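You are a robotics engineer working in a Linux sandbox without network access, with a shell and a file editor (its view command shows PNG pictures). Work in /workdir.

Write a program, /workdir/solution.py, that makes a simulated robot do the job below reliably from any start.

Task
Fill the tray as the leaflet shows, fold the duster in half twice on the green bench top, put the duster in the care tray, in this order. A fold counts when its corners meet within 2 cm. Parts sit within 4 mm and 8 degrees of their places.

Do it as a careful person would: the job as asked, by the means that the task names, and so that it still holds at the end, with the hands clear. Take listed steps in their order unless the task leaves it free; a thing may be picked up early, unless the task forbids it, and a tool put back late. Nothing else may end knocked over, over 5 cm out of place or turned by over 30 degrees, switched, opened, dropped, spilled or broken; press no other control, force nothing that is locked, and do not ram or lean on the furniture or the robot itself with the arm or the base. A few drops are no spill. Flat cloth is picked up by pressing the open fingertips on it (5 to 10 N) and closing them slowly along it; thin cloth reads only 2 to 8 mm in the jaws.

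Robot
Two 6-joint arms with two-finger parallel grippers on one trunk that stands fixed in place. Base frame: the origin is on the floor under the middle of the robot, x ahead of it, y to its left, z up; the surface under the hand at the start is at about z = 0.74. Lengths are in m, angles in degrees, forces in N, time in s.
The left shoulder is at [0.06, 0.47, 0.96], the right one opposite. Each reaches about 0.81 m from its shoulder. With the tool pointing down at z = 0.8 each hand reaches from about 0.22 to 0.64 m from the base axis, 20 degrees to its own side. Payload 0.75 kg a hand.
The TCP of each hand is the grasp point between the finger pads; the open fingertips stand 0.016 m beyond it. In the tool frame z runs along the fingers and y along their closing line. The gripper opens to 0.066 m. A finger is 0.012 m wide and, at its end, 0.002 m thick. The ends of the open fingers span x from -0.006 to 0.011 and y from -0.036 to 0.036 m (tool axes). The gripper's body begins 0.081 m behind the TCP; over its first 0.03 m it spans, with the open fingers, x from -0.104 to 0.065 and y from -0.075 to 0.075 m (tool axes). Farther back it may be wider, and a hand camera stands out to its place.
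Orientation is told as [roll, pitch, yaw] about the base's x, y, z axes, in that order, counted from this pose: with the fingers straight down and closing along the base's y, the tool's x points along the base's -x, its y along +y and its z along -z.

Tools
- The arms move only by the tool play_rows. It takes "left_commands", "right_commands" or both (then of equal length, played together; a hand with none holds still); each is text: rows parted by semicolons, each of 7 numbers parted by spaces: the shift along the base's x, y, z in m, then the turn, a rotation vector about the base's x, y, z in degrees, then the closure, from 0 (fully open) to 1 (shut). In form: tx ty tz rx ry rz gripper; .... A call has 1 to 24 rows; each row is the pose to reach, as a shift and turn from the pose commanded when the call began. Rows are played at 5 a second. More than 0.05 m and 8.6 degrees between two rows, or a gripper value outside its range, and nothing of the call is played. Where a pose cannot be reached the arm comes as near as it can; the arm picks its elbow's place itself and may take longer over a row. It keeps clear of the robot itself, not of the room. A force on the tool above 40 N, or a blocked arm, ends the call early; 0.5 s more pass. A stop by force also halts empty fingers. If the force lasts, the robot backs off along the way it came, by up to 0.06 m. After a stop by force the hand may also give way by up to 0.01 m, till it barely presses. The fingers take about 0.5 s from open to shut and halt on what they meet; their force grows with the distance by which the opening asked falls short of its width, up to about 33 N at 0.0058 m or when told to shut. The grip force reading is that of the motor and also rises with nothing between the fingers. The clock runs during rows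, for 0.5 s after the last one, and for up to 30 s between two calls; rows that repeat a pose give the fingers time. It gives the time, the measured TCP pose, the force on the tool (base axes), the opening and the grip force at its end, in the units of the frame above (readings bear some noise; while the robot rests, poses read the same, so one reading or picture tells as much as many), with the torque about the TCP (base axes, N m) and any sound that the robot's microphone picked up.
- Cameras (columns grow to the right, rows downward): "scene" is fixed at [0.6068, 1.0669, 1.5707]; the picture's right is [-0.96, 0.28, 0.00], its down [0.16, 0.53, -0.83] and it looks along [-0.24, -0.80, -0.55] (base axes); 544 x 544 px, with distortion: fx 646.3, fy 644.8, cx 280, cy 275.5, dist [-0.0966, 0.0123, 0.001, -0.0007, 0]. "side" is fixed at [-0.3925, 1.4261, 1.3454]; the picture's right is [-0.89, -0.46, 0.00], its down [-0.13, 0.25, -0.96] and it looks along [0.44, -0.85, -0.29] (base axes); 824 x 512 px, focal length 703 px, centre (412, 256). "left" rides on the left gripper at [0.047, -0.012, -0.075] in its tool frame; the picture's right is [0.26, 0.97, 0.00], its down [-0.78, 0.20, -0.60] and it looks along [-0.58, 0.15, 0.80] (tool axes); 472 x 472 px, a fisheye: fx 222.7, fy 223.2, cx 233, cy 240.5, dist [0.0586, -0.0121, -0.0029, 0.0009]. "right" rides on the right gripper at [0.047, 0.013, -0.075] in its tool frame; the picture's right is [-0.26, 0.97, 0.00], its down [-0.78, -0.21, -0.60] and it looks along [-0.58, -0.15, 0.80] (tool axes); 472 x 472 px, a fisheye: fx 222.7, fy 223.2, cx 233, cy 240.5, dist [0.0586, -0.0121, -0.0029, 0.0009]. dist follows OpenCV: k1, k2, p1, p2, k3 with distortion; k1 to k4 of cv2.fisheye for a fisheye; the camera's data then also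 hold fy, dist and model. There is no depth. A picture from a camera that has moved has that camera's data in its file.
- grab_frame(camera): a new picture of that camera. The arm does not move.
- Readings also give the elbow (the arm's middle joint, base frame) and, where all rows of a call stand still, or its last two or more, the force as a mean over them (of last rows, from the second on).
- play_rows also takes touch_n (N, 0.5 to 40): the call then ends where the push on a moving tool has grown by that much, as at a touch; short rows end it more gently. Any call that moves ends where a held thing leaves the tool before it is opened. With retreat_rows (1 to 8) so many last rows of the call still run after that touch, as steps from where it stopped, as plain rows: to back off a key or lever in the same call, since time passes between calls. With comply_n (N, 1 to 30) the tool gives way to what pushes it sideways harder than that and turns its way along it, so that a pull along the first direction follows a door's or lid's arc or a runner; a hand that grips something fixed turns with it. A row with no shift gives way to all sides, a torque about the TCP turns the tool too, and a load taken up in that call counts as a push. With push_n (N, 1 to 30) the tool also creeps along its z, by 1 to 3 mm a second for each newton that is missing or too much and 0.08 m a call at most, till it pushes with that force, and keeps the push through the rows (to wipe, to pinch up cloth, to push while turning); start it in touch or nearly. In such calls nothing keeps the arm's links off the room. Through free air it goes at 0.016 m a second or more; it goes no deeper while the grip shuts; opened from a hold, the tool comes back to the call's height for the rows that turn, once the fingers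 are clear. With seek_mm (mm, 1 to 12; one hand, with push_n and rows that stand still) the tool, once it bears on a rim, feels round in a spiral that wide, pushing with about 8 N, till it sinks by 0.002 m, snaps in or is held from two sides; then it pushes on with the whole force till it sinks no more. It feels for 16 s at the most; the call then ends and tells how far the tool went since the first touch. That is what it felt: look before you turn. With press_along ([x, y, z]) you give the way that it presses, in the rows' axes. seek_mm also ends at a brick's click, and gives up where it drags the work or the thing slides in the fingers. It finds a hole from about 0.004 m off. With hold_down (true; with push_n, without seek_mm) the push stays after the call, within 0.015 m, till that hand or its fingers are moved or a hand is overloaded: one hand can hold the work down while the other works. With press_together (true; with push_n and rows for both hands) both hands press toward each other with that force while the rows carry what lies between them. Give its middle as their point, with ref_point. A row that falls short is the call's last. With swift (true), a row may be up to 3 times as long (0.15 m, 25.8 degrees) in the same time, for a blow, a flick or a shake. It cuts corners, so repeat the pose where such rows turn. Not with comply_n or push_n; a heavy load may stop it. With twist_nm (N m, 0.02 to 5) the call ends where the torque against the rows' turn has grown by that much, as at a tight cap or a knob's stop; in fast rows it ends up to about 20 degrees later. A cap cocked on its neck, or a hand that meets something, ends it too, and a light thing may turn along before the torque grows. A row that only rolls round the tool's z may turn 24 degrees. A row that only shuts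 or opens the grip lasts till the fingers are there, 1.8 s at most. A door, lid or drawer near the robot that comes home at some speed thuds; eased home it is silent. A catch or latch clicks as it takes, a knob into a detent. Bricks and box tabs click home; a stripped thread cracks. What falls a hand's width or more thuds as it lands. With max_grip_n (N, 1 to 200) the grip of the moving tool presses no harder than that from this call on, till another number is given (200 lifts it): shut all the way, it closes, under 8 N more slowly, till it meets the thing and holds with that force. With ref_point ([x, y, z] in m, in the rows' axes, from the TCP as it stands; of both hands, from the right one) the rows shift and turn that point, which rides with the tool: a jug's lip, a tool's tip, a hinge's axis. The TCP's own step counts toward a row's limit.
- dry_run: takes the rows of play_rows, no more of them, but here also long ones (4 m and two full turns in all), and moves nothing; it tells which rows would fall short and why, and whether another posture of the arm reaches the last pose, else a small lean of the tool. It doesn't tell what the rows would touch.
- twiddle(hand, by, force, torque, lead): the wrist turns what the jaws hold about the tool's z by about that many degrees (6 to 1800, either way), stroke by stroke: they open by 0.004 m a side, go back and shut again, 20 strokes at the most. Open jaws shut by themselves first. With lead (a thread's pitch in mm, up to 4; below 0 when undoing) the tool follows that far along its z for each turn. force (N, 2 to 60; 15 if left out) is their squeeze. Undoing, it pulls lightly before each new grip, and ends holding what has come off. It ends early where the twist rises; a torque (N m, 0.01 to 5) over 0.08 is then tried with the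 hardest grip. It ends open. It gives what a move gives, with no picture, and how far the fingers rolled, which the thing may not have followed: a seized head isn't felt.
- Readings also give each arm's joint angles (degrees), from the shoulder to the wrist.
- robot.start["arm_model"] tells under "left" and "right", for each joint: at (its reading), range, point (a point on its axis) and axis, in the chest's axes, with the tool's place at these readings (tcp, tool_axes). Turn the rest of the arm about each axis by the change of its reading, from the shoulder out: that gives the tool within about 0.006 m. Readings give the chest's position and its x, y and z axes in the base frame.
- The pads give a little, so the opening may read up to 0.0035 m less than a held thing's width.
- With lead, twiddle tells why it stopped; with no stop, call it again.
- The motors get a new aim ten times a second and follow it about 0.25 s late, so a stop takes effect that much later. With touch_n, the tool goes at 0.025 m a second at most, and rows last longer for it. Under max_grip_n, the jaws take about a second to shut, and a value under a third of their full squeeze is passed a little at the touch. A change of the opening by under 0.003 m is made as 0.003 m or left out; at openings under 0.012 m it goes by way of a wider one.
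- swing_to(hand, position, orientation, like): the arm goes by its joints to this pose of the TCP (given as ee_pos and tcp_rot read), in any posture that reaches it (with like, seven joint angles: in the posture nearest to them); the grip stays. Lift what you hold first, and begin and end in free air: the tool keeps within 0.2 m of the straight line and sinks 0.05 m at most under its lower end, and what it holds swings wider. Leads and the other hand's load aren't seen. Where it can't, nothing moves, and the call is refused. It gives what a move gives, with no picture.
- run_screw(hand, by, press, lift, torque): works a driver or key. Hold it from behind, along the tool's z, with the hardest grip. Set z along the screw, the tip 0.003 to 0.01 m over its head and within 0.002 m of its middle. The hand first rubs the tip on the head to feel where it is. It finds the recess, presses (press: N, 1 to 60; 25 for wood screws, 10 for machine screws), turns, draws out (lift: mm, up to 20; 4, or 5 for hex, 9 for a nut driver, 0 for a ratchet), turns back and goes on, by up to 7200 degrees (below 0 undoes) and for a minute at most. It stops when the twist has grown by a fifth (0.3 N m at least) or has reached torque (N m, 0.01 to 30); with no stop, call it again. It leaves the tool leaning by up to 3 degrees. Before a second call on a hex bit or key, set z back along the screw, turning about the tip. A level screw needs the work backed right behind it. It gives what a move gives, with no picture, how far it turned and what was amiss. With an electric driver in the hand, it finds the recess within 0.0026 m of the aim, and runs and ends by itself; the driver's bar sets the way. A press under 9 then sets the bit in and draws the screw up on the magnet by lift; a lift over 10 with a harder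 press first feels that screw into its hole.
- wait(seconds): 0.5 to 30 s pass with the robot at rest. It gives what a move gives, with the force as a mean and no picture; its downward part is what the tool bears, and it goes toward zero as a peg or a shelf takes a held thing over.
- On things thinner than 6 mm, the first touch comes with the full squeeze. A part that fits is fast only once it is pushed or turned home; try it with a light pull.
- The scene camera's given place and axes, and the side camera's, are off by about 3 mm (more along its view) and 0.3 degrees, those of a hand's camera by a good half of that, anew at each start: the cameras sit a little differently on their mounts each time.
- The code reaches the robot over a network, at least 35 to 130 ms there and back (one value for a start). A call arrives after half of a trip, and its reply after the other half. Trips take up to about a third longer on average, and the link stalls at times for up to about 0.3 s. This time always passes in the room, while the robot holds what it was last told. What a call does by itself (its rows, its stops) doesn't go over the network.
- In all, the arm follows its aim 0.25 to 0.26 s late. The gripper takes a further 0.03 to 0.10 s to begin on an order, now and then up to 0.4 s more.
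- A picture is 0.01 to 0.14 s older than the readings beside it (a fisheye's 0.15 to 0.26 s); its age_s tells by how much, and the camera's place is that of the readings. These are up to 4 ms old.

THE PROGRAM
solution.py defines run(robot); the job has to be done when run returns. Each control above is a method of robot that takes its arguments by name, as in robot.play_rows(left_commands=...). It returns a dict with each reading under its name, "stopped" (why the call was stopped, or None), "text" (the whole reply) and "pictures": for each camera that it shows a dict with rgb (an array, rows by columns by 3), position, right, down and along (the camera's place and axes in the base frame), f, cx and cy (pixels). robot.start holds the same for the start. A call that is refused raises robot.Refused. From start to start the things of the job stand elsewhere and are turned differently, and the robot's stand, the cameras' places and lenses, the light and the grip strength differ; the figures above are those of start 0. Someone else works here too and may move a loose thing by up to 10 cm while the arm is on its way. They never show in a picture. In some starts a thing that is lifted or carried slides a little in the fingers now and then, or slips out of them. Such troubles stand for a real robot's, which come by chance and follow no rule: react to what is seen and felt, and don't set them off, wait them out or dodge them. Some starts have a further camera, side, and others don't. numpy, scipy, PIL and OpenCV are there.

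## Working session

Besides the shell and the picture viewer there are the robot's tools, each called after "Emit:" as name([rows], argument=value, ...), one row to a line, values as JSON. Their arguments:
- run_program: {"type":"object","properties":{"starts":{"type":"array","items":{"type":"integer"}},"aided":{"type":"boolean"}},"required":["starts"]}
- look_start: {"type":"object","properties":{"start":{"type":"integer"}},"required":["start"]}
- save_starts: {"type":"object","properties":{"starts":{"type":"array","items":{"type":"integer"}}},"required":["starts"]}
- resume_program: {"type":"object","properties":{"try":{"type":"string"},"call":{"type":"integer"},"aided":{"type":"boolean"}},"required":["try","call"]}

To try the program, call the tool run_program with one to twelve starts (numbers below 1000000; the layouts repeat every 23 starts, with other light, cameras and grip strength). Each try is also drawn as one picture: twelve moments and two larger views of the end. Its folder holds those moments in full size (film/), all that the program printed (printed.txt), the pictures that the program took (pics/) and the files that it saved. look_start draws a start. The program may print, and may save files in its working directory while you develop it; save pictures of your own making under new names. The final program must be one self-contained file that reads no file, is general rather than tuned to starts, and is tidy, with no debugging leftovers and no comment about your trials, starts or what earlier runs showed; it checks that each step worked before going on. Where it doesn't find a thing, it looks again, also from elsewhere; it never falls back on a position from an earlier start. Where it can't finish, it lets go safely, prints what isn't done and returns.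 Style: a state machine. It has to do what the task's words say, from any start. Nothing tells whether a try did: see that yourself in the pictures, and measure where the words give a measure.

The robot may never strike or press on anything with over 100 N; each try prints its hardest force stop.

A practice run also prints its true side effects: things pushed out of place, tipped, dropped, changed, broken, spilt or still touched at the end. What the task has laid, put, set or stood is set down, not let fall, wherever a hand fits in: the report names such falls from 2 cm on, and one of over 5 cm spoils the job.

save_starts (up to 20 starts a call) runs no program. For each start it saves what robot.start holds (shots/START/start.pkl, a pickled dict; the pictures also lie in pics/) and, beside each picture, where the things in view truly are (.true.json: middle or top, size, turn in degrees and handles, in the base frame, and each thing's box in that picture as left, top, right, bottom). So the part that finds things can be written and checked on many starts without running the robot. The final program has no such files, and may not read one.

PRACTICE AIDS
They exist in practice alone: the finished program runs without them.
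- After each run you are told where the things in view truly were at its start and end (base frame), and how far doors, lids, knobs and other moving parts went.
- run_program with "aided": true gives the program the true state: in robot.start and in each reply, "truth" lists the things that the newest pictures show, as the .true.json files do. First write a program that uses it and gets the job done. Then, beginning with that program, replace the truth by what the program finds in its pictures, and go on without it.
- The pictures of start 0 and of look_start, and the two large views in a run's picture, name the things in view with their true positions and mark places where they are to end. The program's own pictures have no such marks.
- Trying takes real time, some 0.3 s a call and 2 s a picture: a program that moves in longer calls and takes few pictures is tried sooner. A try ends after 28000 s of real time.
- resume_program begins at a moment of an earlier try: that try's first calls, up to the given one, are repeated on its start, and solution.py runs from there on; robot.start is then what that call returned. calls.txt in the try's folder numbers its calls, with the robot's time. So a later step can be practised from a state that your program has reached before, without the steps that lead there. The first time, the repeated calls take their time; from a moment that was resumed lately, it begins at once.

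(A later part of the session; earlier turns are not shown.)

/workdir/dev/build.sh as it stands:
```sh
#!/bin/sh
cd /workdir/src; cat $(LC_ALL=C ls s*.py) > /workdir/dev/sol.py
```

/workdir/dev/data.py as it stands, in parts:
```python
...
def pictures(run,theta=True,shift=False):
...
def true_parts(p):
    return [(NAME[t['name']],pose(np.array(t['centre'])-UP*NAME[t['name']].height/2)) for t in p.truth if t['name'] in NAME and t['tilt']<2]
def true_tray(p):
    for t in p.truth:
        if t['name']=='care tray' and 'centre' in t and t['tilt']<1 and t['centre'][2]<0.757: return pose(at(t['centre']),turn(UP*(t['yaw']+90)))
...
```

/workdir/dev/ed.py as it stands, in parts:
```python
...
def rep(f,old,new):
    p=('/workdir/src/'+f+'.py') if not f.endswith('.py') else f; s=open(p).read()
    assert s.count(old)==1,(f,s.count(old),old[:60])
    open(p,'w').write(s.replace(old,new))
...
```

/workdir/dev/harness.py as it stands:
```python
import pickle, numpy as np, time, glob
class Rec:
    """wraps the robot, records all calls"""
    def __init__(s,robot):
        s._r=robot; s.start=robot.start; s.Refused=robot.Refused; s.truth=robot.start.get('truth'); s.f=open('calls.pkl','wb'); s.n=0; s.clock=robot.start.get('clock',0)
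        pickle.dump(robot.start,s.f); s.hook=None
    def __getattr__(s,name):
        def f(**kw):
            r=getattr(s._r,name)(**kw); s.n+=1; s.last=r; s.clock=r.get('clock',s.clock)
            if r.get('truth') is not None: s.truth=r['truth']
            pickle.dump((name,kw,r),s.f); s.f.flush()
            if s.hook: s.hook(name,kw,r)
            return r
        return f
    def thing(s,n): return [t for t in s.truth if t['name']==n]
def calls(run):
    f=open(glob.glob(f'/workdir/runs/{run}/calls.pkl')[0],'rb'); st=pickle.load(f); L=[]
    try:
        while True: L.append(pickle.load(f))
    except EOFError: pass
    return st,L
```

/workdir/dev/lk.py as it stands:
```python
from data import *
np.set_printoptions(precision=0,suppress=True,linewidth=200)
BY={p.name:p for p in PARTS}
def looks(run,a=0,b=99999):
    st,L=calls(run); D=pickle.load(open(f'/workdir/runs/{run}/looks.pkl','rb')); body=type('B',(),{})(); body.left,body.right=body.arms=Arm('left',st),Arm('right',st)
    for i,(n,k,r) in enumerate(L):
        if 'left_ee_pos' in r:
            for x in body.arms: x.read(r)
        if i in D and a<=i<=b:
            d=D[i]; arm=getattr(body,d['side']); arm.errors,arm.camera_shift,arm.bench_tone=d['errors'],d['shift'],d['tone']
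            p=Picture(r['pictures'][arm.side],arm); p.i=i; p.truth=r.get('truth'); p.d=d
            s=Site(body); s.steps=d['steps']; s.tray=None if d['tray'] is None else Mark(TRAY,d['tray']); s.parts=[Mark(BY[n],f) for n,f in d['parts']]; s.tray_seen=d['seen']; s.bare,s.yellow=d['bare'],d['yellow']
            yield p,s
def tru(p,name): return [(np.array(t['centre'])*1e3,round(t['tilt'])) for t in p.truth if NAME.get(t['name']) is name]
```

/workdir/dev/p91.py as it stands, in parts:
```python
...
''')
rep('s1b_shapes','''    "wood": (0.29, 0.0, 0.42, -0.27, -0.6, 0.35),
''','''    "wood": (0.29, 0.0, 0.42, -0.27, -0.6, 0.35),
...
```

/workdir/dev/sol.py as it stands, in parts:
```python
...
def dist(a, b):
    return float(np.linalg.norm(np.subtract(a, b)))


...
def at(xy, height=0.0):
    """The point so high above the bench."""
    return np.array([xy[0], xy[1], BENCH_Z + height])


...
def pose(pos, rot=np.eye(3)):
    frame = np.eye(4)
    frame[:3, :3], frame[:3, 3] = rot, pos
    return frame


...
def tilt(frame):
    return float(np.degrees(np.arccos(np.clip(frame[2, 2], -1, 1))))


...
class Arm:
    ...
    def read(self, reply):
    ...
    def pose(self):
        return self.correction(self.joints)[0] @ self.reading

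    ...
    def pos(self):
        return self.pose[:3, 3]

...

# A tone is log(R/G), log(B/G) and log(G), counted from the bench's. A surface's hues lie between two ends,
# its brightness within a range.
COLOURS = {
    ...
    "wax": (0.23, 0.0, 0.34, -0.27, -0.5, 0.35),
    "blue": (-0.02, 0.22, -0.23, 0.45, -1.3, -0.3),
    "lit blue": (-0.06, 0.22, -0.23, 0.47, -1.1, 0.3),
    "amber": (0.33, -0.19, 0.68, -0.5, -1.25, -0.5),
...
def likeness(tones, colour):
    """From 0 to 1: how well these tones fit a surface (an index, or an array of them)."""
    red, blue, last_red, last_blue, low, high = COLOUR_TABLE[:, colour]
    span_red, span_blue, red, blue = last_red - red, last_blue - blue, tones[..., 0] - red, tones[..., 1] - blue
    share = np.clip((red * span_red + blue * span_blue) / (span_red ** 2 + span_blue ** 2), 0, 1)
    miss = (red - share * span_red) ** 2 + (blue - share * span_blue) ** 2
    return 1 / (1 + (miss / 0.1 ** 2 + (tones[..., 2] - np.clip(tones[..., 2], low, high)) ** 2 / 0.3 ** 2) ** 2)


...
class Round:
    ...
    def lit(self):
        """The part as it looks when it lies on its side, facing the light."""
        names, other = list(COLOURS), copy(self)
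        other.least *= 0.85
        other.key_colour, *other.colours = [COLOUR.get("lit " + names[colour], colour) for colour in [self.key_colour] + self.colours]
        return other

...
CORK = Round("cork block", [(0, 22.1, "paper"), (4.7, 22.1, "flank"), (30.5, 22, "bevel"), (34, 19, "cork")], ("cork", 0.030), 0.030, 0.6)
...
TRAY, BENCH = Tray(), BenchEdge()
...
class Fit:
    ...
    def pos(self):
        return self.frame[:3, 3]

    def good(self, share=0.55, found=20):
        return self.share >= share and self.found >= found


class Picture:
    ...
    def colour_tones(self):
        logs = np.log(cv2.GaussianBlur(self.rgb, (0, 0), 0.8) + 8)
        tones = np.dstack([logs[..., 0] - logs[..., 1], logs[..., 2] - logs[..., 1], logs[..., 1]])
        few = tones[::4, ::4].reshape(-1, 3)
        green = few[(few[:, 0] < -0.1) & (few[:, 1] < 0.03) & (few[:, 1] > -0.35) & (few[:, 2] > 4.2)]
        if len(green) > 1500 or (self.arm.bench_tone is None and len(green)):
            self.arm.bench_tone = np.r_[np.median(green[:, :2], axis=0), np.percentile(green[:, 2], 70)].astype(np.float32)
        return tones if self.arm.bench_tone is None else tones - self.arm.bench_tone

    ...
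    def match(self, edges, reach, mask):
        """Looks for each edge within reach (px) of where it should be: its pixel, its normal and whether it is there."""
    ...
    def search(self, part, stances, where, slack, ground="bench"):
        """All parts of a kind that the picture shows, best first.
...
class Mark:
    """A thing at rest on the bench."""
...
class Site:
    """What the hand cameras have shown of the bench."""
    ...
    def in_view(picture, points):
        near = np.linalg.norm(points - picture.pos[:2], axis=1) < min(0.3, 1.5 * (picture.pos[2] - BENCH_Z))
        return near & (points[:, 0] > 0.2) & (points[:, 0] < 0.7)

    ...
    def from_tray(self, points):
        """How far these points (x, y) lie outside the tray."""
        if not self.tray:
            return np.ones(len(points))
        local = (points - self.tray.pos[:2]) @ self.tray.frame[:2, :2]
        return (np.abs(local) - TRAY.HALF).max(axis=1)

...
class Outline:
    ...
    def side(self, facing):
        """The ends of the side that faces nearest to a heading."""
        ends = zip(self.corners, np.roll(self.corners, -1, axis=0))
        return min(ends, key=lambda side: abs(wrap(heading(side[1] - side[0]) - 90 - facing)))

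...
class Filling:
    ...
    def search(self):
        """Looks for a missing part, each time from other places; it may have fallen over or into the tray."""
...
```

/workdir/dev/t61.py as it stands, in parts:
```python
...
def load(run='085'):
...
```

View /workdir/dev/a.png

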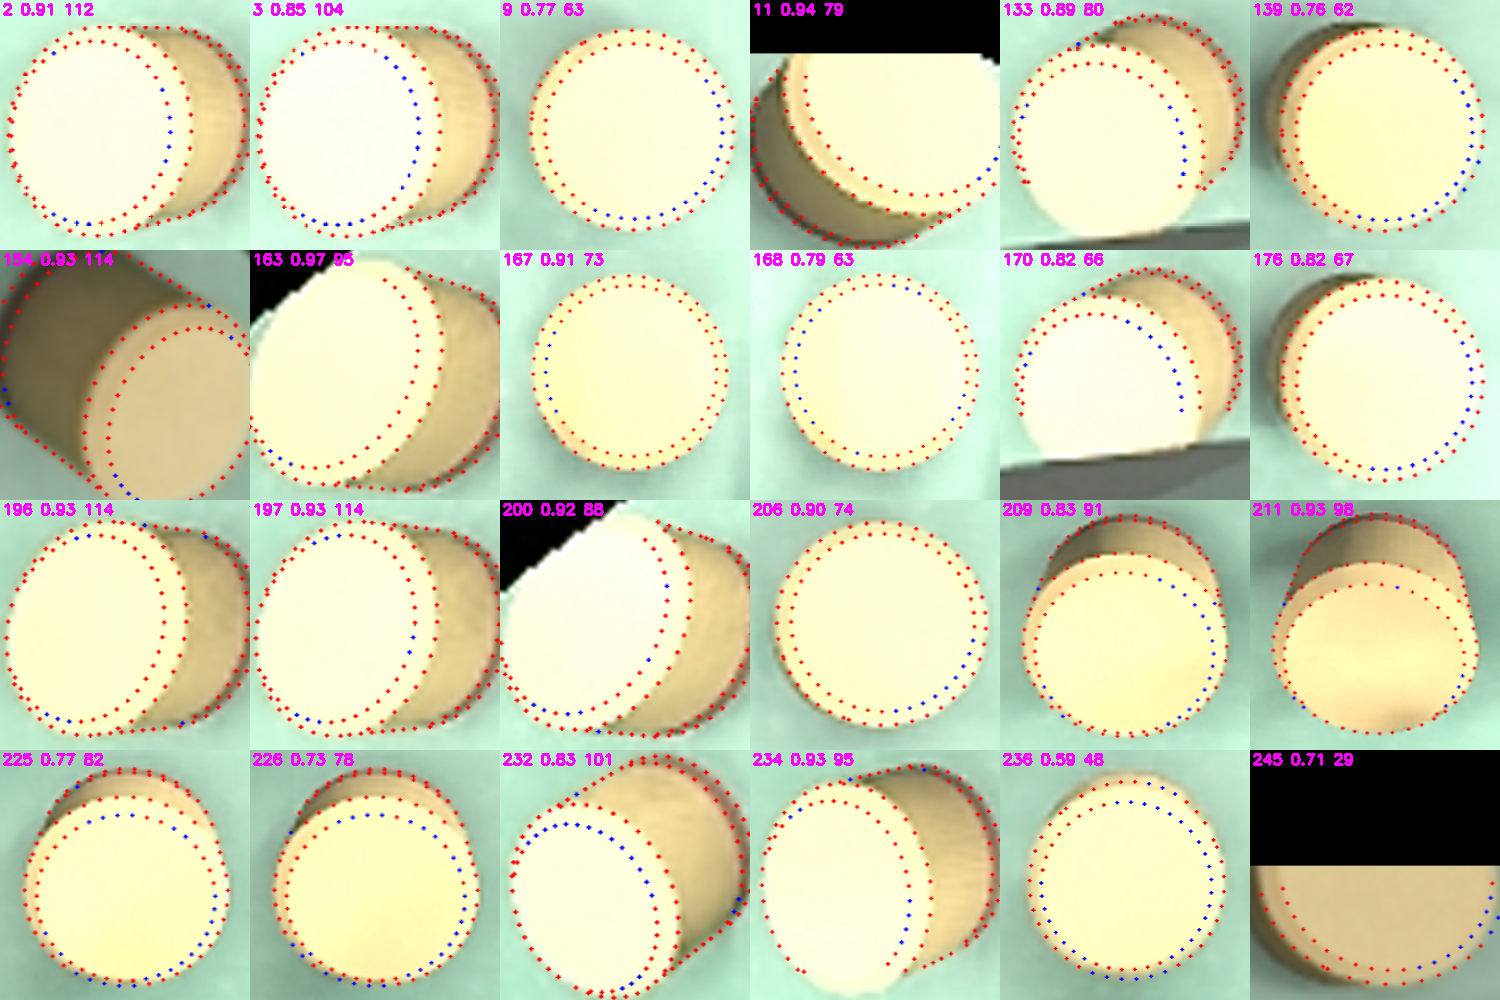

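```bash
cd /workdir/dev; cat ed.py; cat > p95.py <<'E'
from ed import *
rep('s1b_shapes','''# A tone is log(R/G), log(B/G) and log(G), counted from the bench's. A surface's hues lie between two ends,
# its brightness within a range.''','''# A tone is log(R/G), log(B/G) and log(G), counted from the bench's, and the doubt about its hue, which grows
# where the picture is burnt out. A surface's hues lie between two ends, its brightness within a range.''')
rep('s1b_shapes','(miss / 0.1 ** 2 + (tones','(miss / tones[..., 3].clip(0.1) ** 2 + (tones')
rep('s1b_shapes','''    "blue": (-0.02, 0.22, -0.23, 0.45, -1.3, -0.3),
    "lit blue": (-0.06, 0.22, -0.23, 0.47, -1.1, 0.3),''','''    "blue": (-0.02, 0.22, -0.23, 0.45, -1.3, -0.3),
    "lit blue": (0.12, 0.2, -0.23, 0.47, -1.1, 0.3),''')
rep('s1b_shapes','''as it looks when it lies on its side, facing the light."""''','''as it looks when the light, or its glare from the tray, falls on its side."""''')
rep('s2_body','''        return tones if self.arm.bench_tone is None else tones - self.arm.bench_tone''','''        doubt = np.interp(logs[..., :2].max(axis=2), np.log([252, 260]), [0.1, 0.16]).astype(np.float32)
        return np.dstack([tones if self.arm.bench_tone is None else tones - self.arm.bench_tone, doubt])''')
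E
python p95.py; sh build.sh; timeout 300 python t71.py 094_start103 | cut -c1-50,100-
```

```text
"""rep(file, old, new): exact, unique replacement in src"""
def rep(f,old,new):
    p=('/workdir/src/'+f+'.py') if not f.endswith('.py') else f; s=open(p).read()
    assert s.count(old)==1,(f,s.count(old),old[:60])
    open(p,'w').write(s.replace(old,new))
def between(f,a,b,new):
    p=('/workdir/src/'+f+'.py') if not f.endswith('.py') else f; s=open(p).read()
    assert s.count(a)==1,(f,s.count(a),a[:60]); i=s.index(a); j=s.index(b,i+1) if b else len(s)
    open(p,'w').write(s[:i]+new+s[j:])Traceback (most recent call last):
  File "/workdir/dev/t71.py", line 15, in <module>
    print(p.i,p.arm.side,'share %.2f found %d rate %.2f'%(g.share,g.found,g.rate),'top %.2f %.2f %.2f'%tuple(top),'flank %.2f %.2f %.2f'%tuple(fl),'bench %.2f %.2f %.2f'%tuple(p.arm.bench_tone),[(round(x.share,2),round(float(x.rate),2)) for x in fits])
                                                                                  ~~~~~~~~~~~~~~~~~~~~^~~~~~~~~~~
TypeError: not all arguments converted during string formatting
```

```bash
cd /workdir/dev; sed -i 's/tuple(top)/tuple(top[:3])/;s/tuple(fl)/tuple(fl[:3])/' t71.py; timeout 300 python t71.py 094_start103 | cut -c1-45,100-
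```

```text
2 left share 0.91 found 113 rate 0.48 top 0.25.57 []
3 left share 0.91 found 113 rate 0.40 top 0.2.57 []
9 left share 0.85 found 70 rate 0.49 top 0.21.57 []
11 left share 0.96 found 81 rate 0.51 top 0.25.50 []
133 left share 0.89 found 81 rate 0.47 top 0. 5.57 []
139 left share 0.80 found 66 rate 0.59 top 0. 5.52 []
154 right share 0.93 found 114 rate 0.59 top 14 5.08 []
163 left share 0.97 found 95 rate 0.56 top 0. 5.54 []
167 left share 1.00 found 82 rate 0.71 top 0. 5.57 [(1.0, 0.71)]
168 left share 0.98 found 80 rate 0.46 top 0. 5.57 []
170 left share 0.89 found 70 rate 0.30 top 0. 5.57 []
176 left share 0.87 found 71 rate 0.43 top 0. 5.57 []
196 left share 0.94 found 115 rate 0.60 top 04 5.52 [(0.95, 0.61)]
197 left share 0.94 found 115 rate 0.48 top 00 5.57 []
200 left share 0.94 found 91 rate 0.37 top 0. 5.57 []
206 left share 0.94 found 77 rate 0.76 top 0. 5.57 [(0.94, 0.72)]
209 left share 0.85 found 94 rate 0.51 top 0. 5.57 []
211 left share 0.93 found 98 rate 0.76 top 0.4 5.56 [(0.95, 0.76)]
225 left share 0.80 found 85 rate 0.53 top 0. 5.57 []
226 left share 0.77 found 82 rate 0.61 top 0. 5.54 [(0.77, 0.61)]
232 left share 0.83 found 100 rate 0.59 top 05 5.52 []
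234 left share 0.93 found 95 rate 0.61 top 0. 5.55 [(0.93, 0.62)]
236 left share 0.59 found 48 rate 0.60 top 0. 5.56 [(0.59, 0.63)]
245 right share 0.71 found 29 rate 0.49 top 0 5.06 []
266 left share 0.84 found 96 rate 0.49 top 0. 5.57 []
277 right share 0.88 found 57 rate 0.51 top 015 5.08 []
292 left share 0.86 found 104 rate 0.63 top 05 5.52 [(0.85, 0.63)]
296 left share 0.92 found 105 rate 0.64 top 05 5.57 [(0.92, 0.64)]
297 left share 0.92 found 105 rate 0.63 top 05 5.56 [(0.93, 0.63)]
307 left share 0.90 found 108 rate 0.62 top 05 5.53 []
318 right share 0.93 found 95 rate 0.54 top 05 5.11 []
335 left share 0.95 found 110 rate 0.66 top 03 5.57 [(0.96, 0.65)]
337 left share 0.78 found 75 rate 0.55 top 0. 5.56 []
348 right share 0.92 found 110 rate 0.66 top 16 5.06 [(0.88, 0.66)]
```

```bash
cd /workdir/dev; cat > t72.py <<'E'
"""true and false finds of parts with a low threshold"""
from lk import *
import sys,harness
def calls_upto(run,n):
    f=open(f'/workdir/runs/{run}/calls.pkl','rb'); st=pickle.load(f); L=[]
    try:
        while len(L)<n: L.append(pickle.load(f))
    except EOFError: pass
    return st,L
import data; data.calls=lambda run:calls_upto(run,30)
CORK.least=0.33; out=[]
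for n in sys.argv[1:]:
    for p in pictures('094_start'+n,theta=False,shift=True):
        T=true_tray(p); s=type('S',(),{})(); s.tray=None if T is None else Mark(TRAY,T)
        where=lambda x:Site.in_view(p,x)&(Site.from_tray(s,x)>-1)
        tp=true_parts(p)
        for f in p.search(CORK,[pose(at((0,0)))],where,[0.004,0.004,0.004,3,3,0.01]):
            if not f.good(0.6) or tilt(f.frame)>12: continue
            d,nm=min([(dist(f.pos,g[:3,3]),sh.name) for sh,g in tp]+[(0.035,'other')])
            print(n,p.i,nm,'tray' if Site.from_tray(s,f.pos[None,:2])[0]<0.03 else '','%.2f %d %.2f'%(f.share,f.found,f.rate),f.pos*1e3)
E
(python t72.py 100 101 102 103 104 105 > o1.txt & python t72.py 106 107 108 109 110 111 > o2.txt; wait); cat o1.txt o2.txt | grep -v "cork" ; echo; cat o1.txt o2.txt | grep cork | awk '{printf "%s:%s/%s/%s  ",$1,$5,$6,$7}'
```

```text
100:0.81/97/0.64  100:0.81/97/0.64  100:0.76/80/0.61  100:0.92/112/0.56  100:0.81/99/0.63  101:0.79/53/0.50  101:0.89/107/0.65  101:0.83/58/0.50  101:0.86/59/0.52  102:0.82/50/0.54  102:0.88/79/0.59  103:0.94/115/0.47  103:0.87/71/0.47  103:0.93/82/0.49  104:0.92/80/0.60  104:0.79/87/0.64  104:0.79/52/0.54  104:0.87/104/0.59  104:0.91/108/0.59  104:0.64/61/0.62  105:0.80/77/0.56  105:0.80/76/0.56  105:0.84/100/0.65  106:0.86/57/0.41  106:0.93/113/0.67  106:0.70/57/0.79  107:0.85/103/0.60  107:0.77/92/0.60  107:0.72/59/0.94  107:0.85/85/0.50  108:0.80/83/0.66  108:0.88/71/0.54  108:0.86/98/0.64  108:0.81/96/0.59  108:0.81/96/0.61  108:0.77/94/0.66  108:0.69/84/0.52  109:0.88/72/0.81  109:0.85/104/0.62  109:0.92/112/0.59  109:0.86/49/0.45  109:0.73/90/0.50  109:0.75/92/0.50  110:0.92/109/0.65  110:0.87/104/0.64  110:0.92/88/0.69  110:0.90/106/0.59  110:0.94/113/0.56  110:0.95/116/0.62  111:0.82/97/0.64  
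```

```bash
cd /workdir/dev; ls ../runs | grep -E "^0(0[5-9]|1[0-3]|84)" | tr '\n' ' '; sed -i "s/pictures('094_start'+n/pictures(n/; s/calls_upto(run,30)/calls_upto(run,130)/" t72.py; R=$(cd ../runs; ls -d 084_start* 011_start* | while read r; do [ -f $r/calls.pkl ] && echo $r; done); A=$(echo "$R" | sed -n 'p;n'); B=$(echo "$R" | sed -n 'n;p'); (timeout 150 python t72.py $A > o1.txt & timeout 150 python t72.py $B > o2.txt; wait); cat o1.txt o2.txt | grep -v "cork" ; echo; cat o1.txt o2.txt | grep cork | wc -l
```

```text
005_start0 005_start6 006_start0 006_start14 006_start3 006_start6 007_start0 007_start14 007_start3 008_start0 009_start0 009_start10 009_start3 010_start0 010_start10 010_start3 011_start0 011_start1 011_start10 011_start11 012_start10 012_start11 012_start12 012_start15 012_start16 012_start2 012_start20 012_start3 012_start4 012_start5 012_start7 012_start9 013_start1 084_start24 084_start25 084_start26 084_start27 084_start28 084_start29 084_start30 084_start31 084_start32 084_start33 084_start34 084_start35 084_start27 40 filler stick  0.71 36 0.35 [476. 465. 739.]

196
```

```bash
cd /workdir; grep -h -B1 "SETBACK.*out of reach" runs/094_start*/log.txt | cut -c1-330 | head -30; cat src/s1_core.py | sed -n 95,219p
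```

```text
296 488    stretch span 173 of 320 pull -4.0 widths 2.6 2.2 GAPS 31:15
298 495 SETBACK left hand out of reach, approached as far as the arm can: row 5 (row 5: the arm would meet the robot's body; short by 0.003 m and 0.0 degrees)
--
476 760    stretch span 185 of 320 pull -1.3 widths 2.1 1.8 GAPS 
478 767 SETBACK left hand out of reach, approached as far as the arm can: row 5 (row 5: the arm would meet the robot's body; short by 0.012 m and 0.0 degrees)
--
532 864    stretch span 174 of 213 pull -4.6 widths 2.1 2.1 GAPS 
534 871 SETBACK left hand out of reach, approached as far as the arm can: row 5 (row 5: the arm would meet the robot's body; short by 0.013 m and 0.0 degrees)
--
1223 2145    come_down [-0.7309  1.0436 -1.5508  0.36    0.385   0.0888]
1224 2147 SETBACK right hand out of reach, approached as far as the arm can: row 9 (row 9: the arm would meet the robot's body; short by 0.003 m and 0.0 degrees)
--
758 1336    press [264. 106.]-32/24 [430.  57.]73/24
761 1342 SETBACK left hand out of reach, approached as far as the arm can: row 9 (row 9: the arm would meet the robot's body; short by 0.003 m and 0.0 degrees)
--
884 1545    stretch span 184 of 320 pull -1.4 widths 1.8 7.6 GAPS 31:40
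886 1552 SETBACK left hand out of reach, approached as far as the arm can: row 5 (row 5: the arm would meet the robot's body; short by 0.003 m and 0.0 degrees)
--
1014 1724    pinch left 2.3 [349. 224. 744.] right 1.8 [347.  31. 745.] GAPS 31:75
1015 1725 SETBACK left hand out of reach, approached as far as the arm can: row 1 (row 1: the arm can't take that pose from this posture; short by 0.023 m and 2.0 degre
    """The step that nudges start into end."""
    return np.r_[end[:3, 3] - start[:3, 3], turn_vector(end[:3, :3] @ start[:3, :3].T)]


def tool(pos, yaw=0.0, lean=0.0, toward=None):
    """A TCP pose with the fingers down, their tips leaning toward a heading."""
    axis = along((yaw if toward is None else toward) - 90)
    return pose(pos, turn(lean * axis) @ turn(yaw * UP) @ FINGERS_DOWN)


# ---------------------------------------------------------------- the arms

class Arm:
    """Kinematics of one arm, with a model of how the true hand lies off its readings.

    The model's terms: six joint offsets, four sags under gravity, an offset of the tool and one of the shoulder."""

    JOINTS = [0, 1, 3, 4, 5, 6]
    LONGEST = 0.582               # from shoulder to wrist, with some bend left in the elbow
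    SPREAD = np.array([1.3, 1.0, 1.0, 4.0, 2.0, 2.5] + [1.2] * 4
                      + [0.003] * 3 + [0.3, 0.3, 0.5] + [0.002] * 3 + [0.3] * 3)

    def __init__(self, side, start):
        model = start["arm_model"][side]
        chest = pose(start["chest position"], np.array(start["chest axes"]).T)
        self.side = side
        self.axis = unit(np.array(model["axis"])[self.JOINTS] @ chest[:3, :3].T)
        self.point = apply(chest, np.array(model["point"])[self.JOINTS])
        self.zero = np.array(model["at"])[self.JOINTS]
        self.range = np.array(model["range"])[self.JOINTS]
        self.home = chest @ pose(model["tcp"], Rotation.from_matrix(np.array(model["tool_axes"]).T).as_matrix())
        self.shoulder = self.point[1]
        self.errors = np.zeros(len(self.SPREAD))
        self.camera_shift = np.zeros(3)
        self.bench_tone = None    # the bench's colour in this hand's camera
        self.aim_width = start[side + "_gripper_width"]
        self.posture = list(start[side + "_joint angles"])
        self.read(start)

    def read(self, reply):
        side = self.side
        rot = Rotation.from_euler("xyz", reply[side + "_tcp_rot"], degrees=True).as_matrix()
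        self.reading = pose(reply[side + "_ee_pos"], rot @ FINGERS_DOWN)
        self.joints = np.array(reply[side + "_joint angles"])[self.JOINTS]
        self.width = reply[side + "_gripper_width"]
        self.force = np.array(reply[side + "_ft_force"])
        self.torque = np.array(reply[side + "_torque"])

    def chain(self, joints):
        """The TCP pose, and each joint's axis and a point on it."""
        rot, shift, axes, points = np.eye(3), np.zeros(3), [], []
        for axis, point, step in zip(self.axis, self.point, turn(self.axis * (joints - self.zero)[:, None])):
            axes.append(rot @ axis)
            points.append(rot @ point + shift)
            shift = shift + rot @ (point - step @ point)
            rot = rot @ step
        return pose(shift, rot) @ self.home, np.array(axes), np.array(points)

    @staticmethod
    def jacobian(tcp, axes, points):
        return np.vstack([np.radians(np.cross(axes, tcp[:3, 3] - points)).T, axes.T])

    def correction(self, joints):
        """The transform from read to true poses in this posture, and its slope by the model's terms."""
        tcp, axes, points = self.chain(joints)
        e = self.errors
        lever = np.einsum("ij,ij->i", np.cross(tcp[:3, 3] - points[1:5], -UP), axes[1:5])
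        true, axes, points = self.chain(joints + e[:6] + np.r_[0, e[6:10] * lever, 0])
        stand = pose(self.shoulder + e[16:19], turn(e[19:])) @ pose(-self.shoulder)
        true = stand @ true @ pose(e[10:13], turn(e[13:16]))
        by_joint = self.jacobian(true, axes, points)
        by_stand = np.eye(6)
        by_stand[:3, 3:] = np.radians(np.cross(np.eye(3), true[:3, 3] - self.shoulder)).T
        slope = np.hstack([by_joint, by_joint[:, 1:5] * lever, np.kron(np.eye(2), true[:3, :3]), by_stand])
        return true @ inverse(tcp), slope

    @property
    def pose(self):
        return self.correction(self.joints)[0] @ self.reading

    @property
    def pos(self):
        return self.pose[:3, 3]

    def solve(self, target, joints):
        """Joint angles for a read pose, found from a nearby posture."""
        for _ in range(25):
            tcp, axes, points = self.chain(joints)
            weight = np.array([200.0] * 3 + [1.0] * 3)
            miss = offset(tcp, target) * weight
            if np.abs(miss).max() < 0.02:
                break
            slope = self.jacobian(tcp, axes, points) * weight[:, None]
            step = np.linalg.solve(slope.T @ slope + 1e-3 * np.eye(6), slope.T @ miss)
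            joints = joints + step * min(1, 25 / np.abs(step).max())
        return joints

    def as_read(self, target, joints):
        """The reading at which the hand truly stands at target, and the joint angles there."""
        aim = target
        for _ in range(2):
            joints = self.solve(aim, joints)
            aim = inverse(self.correction(joints)[0]) @ target
        return aim, joints

    def azimuth(self, pos):
        return heading(np.subtract(pos[:2], self.shoulder[:2]))

    def stretch(self, target):
        """How far the wrist is from the shoulder."""
        return dist(apply(target, [0, 0, -0.2]), self.shoulder)

    def reaches(self, target):
        return self.stretch(target) < self.LONGEST

    def eased(self, target):
        """The pose, leaning outward if need be: a nearly straight arm goes astray."""
        axis = unit(np.cross(target[:3, 2], target[:3, 3] - self.shoulder))
        poses = (nudged(target, np.r_[0, 0, 0, lean * axis]) for lean in np.arange(0, 40, 0.5))
        return next((frame for frame in poses if self.stretch(frame) < self.LONGEST + 0.007), target)

    def bends_to(self, target):
        """Whether the joints get to a pose near the present one, with some of their range to spare."""
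        joints = self.as_read(target, self.joints)[1]
        return bool((np.abs(joints - self.range.mean(axis=1)) < np.ptp(self.range, axis=1) / 2 - 2).all())
```

```bash
cd /workdir; cat dev/f2.py; python dev/f2.py 094 2>&1 | cut -c1-220 | head -90
```

```text
import sys,glob,re
for run in sys.argv[1:]:
  for d in sorted(glob.glob('/workdir/runs/%s_*'%run)):
    try: L=open(d+'/log.txt').read().split('\n')
    except: continue
    i=0
    while i<len(L):
        if L[i].endswith(' FOLD'):
            j=i+1
            while j<len(L) and not re.match(r'\d+ \d+ (REVIEW|RECOVER)',L[j]): j+=1
            seg=L[i:j]; prev=[l for l in L[:i] if ' look area' in l][-1]
            if float(prev.split('area ')[1].split()[0])<0.7:
                k=j
                while k<len(L) and ' look area' not in L[k]: k+=1
                g=lambda l:l.split('GAPS')[-1].strip()
                out=[d[-11:].replace('start',''),L[i].split()[0],'pre',g(prev)]
                for l in seg:
                    if ' stroke ' in l: out.append('['+l.split('stroke ')[1]+']')
                    if 'variant' in l: out.append(l.split('variant')[1].replace(' ',''))
                    if ' pinch ' in l: out.append('P '+' '.join(re.findall(r'(?:left|right) ([\d.]+)',l))+' '+g(l))
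                    if ' stretch ' in l: out.append('| H '+g(l))
                    if 'SETBACK' in l: out.append('SB')
                if k<len(L):
                    v=[int(x) for x in re.findall(r':(\d+)',g(L[k]))]
                    out.append('| END '+g(L[k]))
                print(' '.join(out))
            i=j
        else: i+=1
94_101 678 pre 10:3 32:9 [2.6 2.4] P 2.6 2.4 10:6 32:8 | H 10:28 20:23 21:32 30:29 31:31 32:13 | END 10:20 20:24 21:6 30:24 31:8 32:5
94_102 413 pre 21:2 30:5 [3.0 2.8] P 3.0 2.8 21:8 30:6 | H 10:30 20:32 21:21 30:8 31:26 32:28 | END 10:5 20:21 21:16 30:5 31:4 32:19
94_102 722 pre 10:16 32:5 [3.0 3.9] P 3.0 3.2 10:10 32:15 | H 10:8 20:39 21:37 30:37 31:32 32:16 | END 10:4 20:35 21:36 30:25 31:25 32:15
94_102 994 pre 10:3 32:9 [4.1 2.8] [5.1 4.8] [5.1 5.1] [4.1 4.6] P 4.1 4.6 10:2 32:17 | H 10:19 20:60 21:43 30:52 31:34 32:17 | END 10:9 20:45 21:37 30:25 31:18 32:22
94_102 1176 pre 21:2 30:8 [4.4 3.9] [3.9 4.4] [3.0 2.8] P 3.0 2.8 21:1 30:18 | H 10:19 20:18 21:5 30:29 31:24 32:23 | END 10:6 20:5 21:4 30:29 31:23 32:24
94_103 632 pre 10:4 32:16 [3.6 4.4] [3.2 7.5] [3.2 2.7] P 3.2 2.7 10:12 32:17 | H 10:18 20:34 21:27 30:27 31:11 32:25 | END 10:18 20:22 21:7 30:30 31:13 32:9
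94_103 899 pre 21:5 30:12 [3.1 2.7] P 3.1 2.7 21:2 30:11 | H 10:43 20:20 21:25 30:16 31:28 32:11 | END 10:15 20:9 21:9 30:9 31:9 32:10
94_103 1168 pre 10:12 32:22 [2.7 3.6] P 2.7 3.1 10:11 32:23 | H 10:44 20:25 21:41 30:43 31:44 32:28 | END 10:35 20:8 21:39 30:17 31:32 32:22
94_104 1149 pre 10:10 32:15 [10.5 3.6] [10.8 3.3] [3.3 3.3] P 3.3 3.3 10:9 32:15 | H 10:4 20:7 21:8 30:14 31:15 32:16 | END 10:6 20:9 21:10 30:11 31:10 32:7
94_105 606 pre 21:2 30:7 [3.1 4.3] [2.8 3.4] P 2.8 3.4 21:13 30:9 | H 10:22 20:18 21:25 30:14 31:11 32:17 | END 10:8 20:17 21:20 30:8 31:3 32:18
94_105 847 pre 10:2 32:19 [3.1 2.8] P 3.1 2.8 10:2 32:22 | H 10:10 20:23 21:14 30:22 31:23 32:25 | END 10:5 20:15 21:13 30:19 31:22 32:24
94_105 1139 pre 10:8 32:6 [2.8 2.8] P 2.8 2.8 10:16 32:6 | H 10:23 20:30 21:24 30:27 31:19 32:12 | END 10:25 20:27 21:13 30:23 31:9 32:10
94_106 470 pre 10:5 32:2 [3.0 2.7] P 3.0 2.7 10:3 32:2 | H 10:5 20:12 21:12 30:18 31:17 32:7 | END 10:4 20:2 21:4 30:6 31:4 32:4
94_106 671 pre 10:8 32:12 [2.7 3.0] P 2.7 3.0 10:8 32:19 | H 10:28 20:8 21:33 30:27 31:27 32:27 | END 10:11 20:13 21:24 30:28 31:22 32:36
94_106 914 pre 21:5 30:10 [3.0 1.9] P 3.0 1.9 21:4 30:11 | H 10:24 20:24 21:13 30:43 31:29 32:41 | END 10:21 20:18 21:4 30:34 31:14 32:16
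94_106 1088 pre 21:2 30:4 [3.4 2.3] P 3.4 2.3 21:1 30:5 | H 10:26 20:28 21:26 30:5 31:29 32:26 | END 10:13 20:7 21:20 30:4 31:16 32:5
94_106 1305 pre 21:3 30:8 [3.8 3.4] P 3.8 3.4 21:6 30:10 | H 10:27 20:42 21:19 30:33 31:8 32:12 | END 10:15 20:34 21:20 30:21 31:7 32:13
94_107 475 pre 21:4 30:6 [3.1 3.4] P 2.9 3.2 21:7 30:7 | H 10:50 20:53 21:14 30:23 31:27 32:31 | END 10:20 20:34 21:14 30:6 31:15 32:29
94_107 1345 pre 21:23 30:15 [2.9 3.4] P 2.9 3.4 21:24 30:13 | H 10:57 20:49 21:22 30:33 31:39 32:44 | END 10:26 20:13 21:30 30:31 31:26 32:43
94_108 668 pre 21:11 30:3 [3.4 3.1] P 3.4 3.1 21:15 30:3 | H 10:33 20:28 21:29 30:5 31:29 32:24 | END 10:8 20:24 21:20 30:4 31:5 32:21
94_108 852 pre 10:15 32:7 [3.4 4.0] [4.3 4.3] [3.7 4.3] [3.4 4.3] P 3.4 4.3 10:15 32:6 | H 10:18 20:19 21:33 30:7 31:16 32:21 | END 10:7 20:9 21:12 30:8 31:10 32:12
94_108 1222 pre 10:21 32:16 [3.4 4.0] [7.7 4.3] [8.4 4.3] [6.8 4.7] P 6.5 4.7 10:21 32:23 | H 10:20 20:31 21:37 30:13 31:23 32:36 | END 10:4 20:25 21:25 30:15 31:14 32:34
94_110 450 pre 10:4 32:5 [3.4 3.4] P 3.4 2.2 10:2 32:9 | H 10:10 20:34 21:31 30:29 31:21 32:27 | END 10:6 20:33 21:28 30:15 31:11 32:22
94_110 746 pre 21:22 30:5 [3.5 2.6] P 3.4 2.6 21:19 30:5 | H 10:20 20:20 21:23 30:7 31:17 32:14 | END 10:16 20:18 21:27 30:7 31:16 32:12
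94_110 1405 pre 10:6 32:5 [3.7 2.4] P 3.6 2.4 10:16 32:5 | H 10:25 20:26 21:35 30:46 31:49 32:25 | END 10:21 20:16 21:11 30:23 31:10 32:14
94_111 759 pre 21:2 30:14 [3.4 2.5] P 3.2 2.5 21:2 30:13 | H 10:24 20:24 21:4 30:14 31:30 32:31 | END 10:15 20:16 21:3 30:15 31:16 32:16
```

```bash
cd /workdir; cat > dev/f4.py <<'E'
import sys,glob,re
r1=[];r2=[]
for run in sys.argv[1:]:
  for d in sorted(glob.glob('/workdir/runs/%s_*'%run)):
    try: L=open(d+'/log.txt').read().split('\n')
    except: continue
    look=None; fit1=None; n=0; state=None; first=False
    for i,l in enumerate(L):
        m=re.match(r'\d+ \d+ ([A-Z]+)$',l)
        if m:
            if state=='FOLD' and m[1]=='REVIEW': first=True
            state=m[1]
        if ' look area' in l:
            look=l; area=float(l.split('area ')[1].split()[0]); fit=int(l.split('fit ')[1].split()[0]); g=[int(x) for x in re.findall(r':(\d+)',l.split('GAPS')[-1])]
            if state=='REVIEW' and area>0.42 and area<0.62 and len(g)==2:
                fit1=(fit,max(g))
                if first: r1.append((fit,max(g),int(l.split('stray ')[1].split()[0])))
            if state=='REVIEW' and first and area<0.4 and ' gape ' in L[i+1]: r2.append((float(L[i+1].split()[-1]),max(g) if len(g)==6 else 99,fit,fit1,d[-12:].replace('start',''),L[i].split()[0]))
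            first=False
print('fold1 (misfit,true,stray)',sorted(r1))
for r in sorted(r2):
    if r[0]<28 or r[1]<=20: print(r)
print(len(r2))
E
python dev/f4.py 094; python dev/f4.py 08[5-9] 09[0-3]
```

```text
fold1 (misfit,true,stray) [(9, 22, 4), (10, 8, 5), (10, 9, 8), (10, 12, 4), (10, 15, 4), (10, 18, 4), (10, 20, 5), (11, 6, 5), (11, 11, 6), (11, 11, 9), (11, 14, 8), (12, 4, 3), (12, 5, 3), (12, 5, 6), (12, 8, 4), (12, 8, 4), (12, 9, 15), (12, 19, 9), (12, 23, 6), (13, 6, 2), (13, 16, 4), (13, 22, 9), (14, 4, 8), (14, 7, 5), (14, 8, 5), (14, 15, 4), (14, 15, 8), (15, 6, 5), (19, 27, 7), (20, 12, 6), (20, 15, 10)]
(7.8, 12, 24, (10, 15), '094_108', '888')
(10.6, 11, 8, (9, 15), '094_104', '1180')
(11.6, 6, 9, (14, 5), '094_106', '496')
(12.0, 24, 16, (11, 19), '094_105', '873')
(12.5, 15, 10, (14, 12), '094_103', '928')
(13.0, 16, 10, (14, 14), '094_111', '782')
(17.5, 20, 29, (10, 4), '094_106', '1116')
(26.1, 23, 12, (16, 6), '094_110', '1431')
(26.5, 24, 24, (15, 9), '094_101', '704')
(27.4, 34, 31, (9, 10), '094_106', '943')
(28.5, 20, 20, (13, 7), '094_105', '632')
26
fold1 (misfit,true,stray) [(9, 5, 8), (10, 11, 7), (11, 4, 5), (11, 5, 4), (11, 12, 5), (12, 8, 7), (12, 15, 3), (13, 4, 5), (13, 6, 7), (14, 7, 9)]
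7
```

```bash
cd /workdir; for d in runs/094_start* runs/09[0-3]_start* runs/08[5-9]_start*; do [ -f $d/log.txt ] || continue; awk -v d=$d '/ look area/{l=$0; sub(/.*GAPS/,"",l)} / STOW$/{s=1; printf "%s %s pre %s", d,$1,l} s&&/ pinch /{p=$0; sub(/.*GAPS/,"",p); w=$5; printf " | pinch(%s) %s", w,p} s&&/ confirm /{p=$0; sub(/.*GAPS/,"",p); printf " | end %s\n", p; s=0} s&&/SETBACK/{print " SB"; s=0}' $d/log.txt; done
```

```text
runs/094_start103 928 pre  10:15 20:9 21:9 30:9 31:9 32:10 | pinch(3.1)  10:15 20:10 21:8 30:10 31:9 32:11 | end  10:22 20:14 21:15 30:14 31:10 32:6
runs/094_start104 1180 pre  10:6 20:9 21:10 30:11 31:10 32:7 | pinch(8.1)  10:5 20:8 21:10 30:10 31:10 32:6 | end  10:9 20:12 21:12 30:17 31:16 32:9
runs/094_start105 873 pre  10:5 20:15 21:13 30:19 31:22 32:24 | pinch(3.1)  10:6 20:15 21:13 30:16 31:22 32:24 | end  10:3 20:12 21:12 30:14 31:17 32:21
runs/094_start106 496 pre  10:4 20:2 21:4 30:6 31:4 32:4 | pinch(2.3)  10:3 20:2 21:3 30:4 31:3 32:3 | end  10:2 20:3 21:3 30:7 31:6 32:4
runs/094_start106 1116 pre  10:13 20:7 21:20 30:4 31:16 32:5 | pinch(2.7)  10:13 20:8 21:21 30:4 31:15 32:7 | end  10:2 20:18 21:18 30:3 31:5 32:20
runs/094_start108 888 pre  10:7 20:9 21:12 30:8 31:10 32:12 | pinch(6.5)  10:6 20:9 21:12 30:9 31:11 32:13 | end  10:10 20:7 21:16 30:14 31:19 32:14
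runs/094_start111 782 pre  10:15 20:16 21:3 30:15 31:16 32:16 | pinch(3.1)  10:12 20:13 21:2 30:15 31:18 32:18 | end  10:6 20:8 21:6 30:18 31:23 32:21
runs/085_start37 559 pre  10:38 20:5 21:42 30:7 31:32 32:10 | pinch(2.7)  10:38 20:5 21:43 30:8 31:32 32:12 | end  10:41 20:2 21:41 30:9 31:37 32:9
runs/085_start38 565 pre  10:24 20:19 21:19 30:15 31:38 32:31 | pinch(5.2)  10:23 20:21 21:19 30:15 31:37 32:32 | end  10:28 20:29 21:32 30:18 31:45 32:36
runs/085_start40 567 pre  10:9 20:25 21:28 30:20 31:15 32:43 | pinch(2.6)  10:7 20:28 21:28 30:17 31:16 32:43 | end  10:12 20:23 21:28 30:16 31:11 32:37
runs/085_start42 549 pre  20:75 21:27 30:12 31:95 32:68 | pinch(2.6)  20:68 21:33 30:13 31:93 32:60 | end  10:96 20:75 21:28 30:26 31:77 32:53
runs/085_start44 549 pre  10:19 20:12 21:27 30:23 31:38 32:15 | pinch(2.3)  10:26 20:5 21:26 30:15 31:39 32:15 | end  10:38 20:10 21:27 30:6 31:41 32:14
runs/085_start46 564 pre  10:22 20:27 21:48 30:20 31:41 32:10 | pinch(2.3)  10:20 20:31 21:50 30:22 31:41 32:12 | end  10:16 20:39 21:53 30:34 31:48 32:11
runs/085_start47 563 pre  10:21 20:17 21:7 30:36 31:47 32:47 | pinch(2.3)  10:22 20:19 21:6 30:35 31:45 32:45 | end  10:21 20:18 21:5 30:40 31:53 32:51
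```

```bash
cd /workdir/dev; cat t65.py; cat t43.py; sed -n 1,30p cx.py; grep -n -A12 " STOW$" ../runs/094_start111/log.txt | cut -c1-160
```

```text
"""stowed dusters: what confirm sees"""
from t43 import *
import re
ims=[]; S=[]
for d in sorted(sum((glob.glob('/workdir/runs/%s_*'%r) for r in sys.argv[1:]),[])):
    if not os.path.exists(d+'/cal.pkl'): continue
    ns=[(int(l.split()[0]),l.split('confirm')[1].strip()) for l in open(d+'/log.txt') if '  confirm ' in l]
    if not ns: continue
    st,L=calls(d[14:]); arms={h:Arm(h,st) for h in('left','right')}
    for h,(e,c) in pickle.load(open(d+'/cal.pkl','rb')).items(): arms[h].errors,arms[h].camera_shift=e,c
    tray=pickle.load(open(d+'/tray.pkl','rb'))
    for n,txt in ns:
        pics=[]
        for i,(name,k,rep) in enumerate(L[:n]):
            if 'left_ee_pos' in rep:
                for x in arms.values(): x.read(rep)
            if i>n-6 and name=='grab_frame' and k['camera']=='right':
                pics.append(Picture(rep['pictures'][k['camera']],arms[k['camera']])); c=np.array([t for t in rep['truth'] if t['name']=='duster'][0]['own_corners'])
        pics=pics[-2:]; fit=pics[-1].fit_tray(tray) or pics[-1].find_tray(); T=fit.frame if fit else tray
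        o=Outline(pics,TRAY.FLOOR)
        if not o.found: print(d,n,'none'); continue
        x,y=((o.ring-T[:2,3])@T[:2,:2]).T
        print(d[14:],n,'x %.0f %.0f y %.0f %.0f misfit %.0f gape %.0f area %.2f'%(x.min()*1e3,x.max()*1e3,y.min()*1e3,y.max()*1e3,o.misfit(SIDE/2,SIDE/2)*1e3,o.gape(heading(T[:3,0]))*1e3,o.area/SIDE**2),txt,flush=True)
        im,f=top(pics,o.middle,0.15)
        cv2.polylines(im,[np.array([f(q) for q in o.ring])],True,(0,0,255),1)
        for j,q in enumerate(c): cv2.circle(im,f(q),3,(255,0,0),1)
        cv2.putText(im,d[14:]+':%d'%n,(3,14),0,0.5,(255,0,255),2); ims.append(im)
wr(mont([cv2.resize(i,(375,375),interpolation=cv2.INTER_AREA) for i in ims[-16:]],4))
"""top views of flat states with true corners: t43.py run:call ..."""
from t42 import *
import os
from base import mont,wr
def top(pics,mid,half=0.2,S=500):
    g=np.stack(np.meshgrid(np.linspace(half,-half,S)+mid[1],np.linspace(half,-half,S)+mid[0]),-1)[...,::-1]; g=np.dstack([g,np.full((S,S),0.742)])
    sums=0; W=1e-9
    for p in pics:
        px=p.pixels(g); w=sample(p.open,px)*(0.3/np.linalg.norm(g-p.pos,axis=2))**16; sums=sums+w[...,None]*sample(p.rgb,px); W=W+w
    im=np.uint8(sums/W[...,None]); f=lambda q:(int((half-(q[1]-mid[1]))/2/half*S),int((half-(q[0]-mid[0]))/2/half*S)); return im,f
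if __name__=='__main__':
  ims=[]
  for a in sys.argv[1:]:
    run,n=a.split(':'); r,s=run.split('s'); st,L=calls(f'{r}_start{s}'); arms={h:Arm(h,st) for h in('left','right')}
    for h,(e,c) in pickle.load(open(f'/workdir/runs/{r}_start{s}/cal.pkl','rb')).items(): arms[h].errors,arms[h].camera_shift=e,c
    pics=[]
    for i,(name,k,rep) in enumerate(L[:int(n)+1]):
        if 'left_ee_pos' in rep:
            for x in arms.values(): x.read(rep)
        if i+1>=int(n): pics.append(Picture(rep['pictures'][k['camera']],arms[k['camera']])); c=np.array([t for t in rep['truth'] if t['name']=='duster'][0]['own_corners'])
    H=float(os.environ.get("H",0.2)); im,f=top(pics,c.mean(0) if H>0.15 else Outline(pics).middle,H); im=np.uint8(np.clip((im.astype(float)-100)*1.7,0,255))
    for j,q in enumerate(c): cv2.circle(im,f(q),3,(255,0,0),1); cv2.putText(im,str(j),f(q),0,0.5,(0,0,255),1)
    cv2.putText(im,a,(3,14),0,0.5,(255,0,255),2); ims.append(im)
  wr(mont([cv2.resize(i,(375,375),interpolation=cv2.INTER_AREA) for i in ims],4))
"""cloth experiments: survey, parts cleared away with the truth"""
import ev, traceback
from ev import *
from data import NAME
def corners():
    d=ev.REC.thing('duster'); return np.array(d[0]['own_corners']) if d else None
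def dus(tag,job=None,cam=None):
    if cam: job.body.call('grab_frame',camera=cam)
    d=ev.REC.thing('duster')
    log('  TRUE',tag,d and (' '.join('(%d %d %d)'%tuple(x) for x in corners()*1000),d[0]['lies_open'],d[0]['top_z']))
def clear(job):
    b=job.body
    for rnd in range(3):
        job.body.call('grab_frame',camera='scene')
        T=[t for t in (ev.REC.start['truth'] if rnd==0 else [])+ev.REC.truth if t['name'] in NAME and abs(t['centre'][1])<0.45+0.2*(rnd==0) and t['centre'][2]>0.73]; P=[]
        for t in T[::-1]:
            if all(dist(t['centre'],u['centre'])>0.01 for u in P): P.append(t)
        for k,t in enumerate(sorted(P,key=lambda t:-t['foot_top_z'][1])):
            p=at(t['centre'],NAME[t['name']].grip-0.005 if t['foot_top_z'][1]-t['foot_top_z'][0]>0.9*NAME[t['name']].height else 0.017); arm=b.left if p[1]>-0.03 else b.right; b.park(b.other(arm)); s=np.sign(arm.shoulder[1])
            h=job.folding.leaning(arm,p,arm.azimuth(p)+45*rnd*(-1)**rnd*0.7)
            b.move({arm:[raised(arm.pose,0.14),(raised(h,0.13),FULL_OPEN),h]},step=0.049,rest=1); b.grip({arm:0})
            b.move({arm:[raised(h,0.15),tool([0.3+0.05*k,0.75*s,0.88]),tool([0.3+0.05*k,0.75*s,0.8])]},step=0.049); b.grip({arm:FULL_OPEN},rest=0)
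    job.site.parts=[]
def begin(robot):
    job=prepare(robot); job.handlers[State.SURVEY](); clear(job); log('place',job.folding.place*1000)
    def say(s,o,*a):
        c,st=o.quad(); dus('look')
        return 'area %.2f stray %.0f quad %s'%(o.area/SIDE**2,st*1000,(c[:,:2]*1000).ravel())
    spy(Folding,'look',say)
    spy(Folding,'pinch',lambda s,r,arm,*a,**k:'%s %.1f'%(arm.side,arm.width*1000))
363:782 1367 STOW
364-788 1378    press [409. -53.]44/15
365-791 1385    come_down [-0.8544 -0.725  -0.9163  0.0742  0.0283  0.0153]
366-801 1409    stroke 7.0
367-803 1410   TRUE pinched ('(286 41 752) (282 39 741) (281 37 741) (295 29 749)', 0.23, 0.77)
368-803 1410    pinch right 3.1 [404. -58. 748.] GAPS 10:12 20:13 21:2 30:15 31:18 32:18
369-807 1421 CONFIRM
370-811 1425    gape 13.6
371-812 1425   TRUE end ('(325 -325 750) (323 -322 745) (319 -327 745) (332 -342 751)', 0.24, 0.774)
372-812 1425    confirm INSPECT GAPS 10:6 20:8 21:6 30:18 31:23 32:21
373-812 1425 INSPECT
374-814 1428    is_seated True
375-814 1428    is_seated True
```

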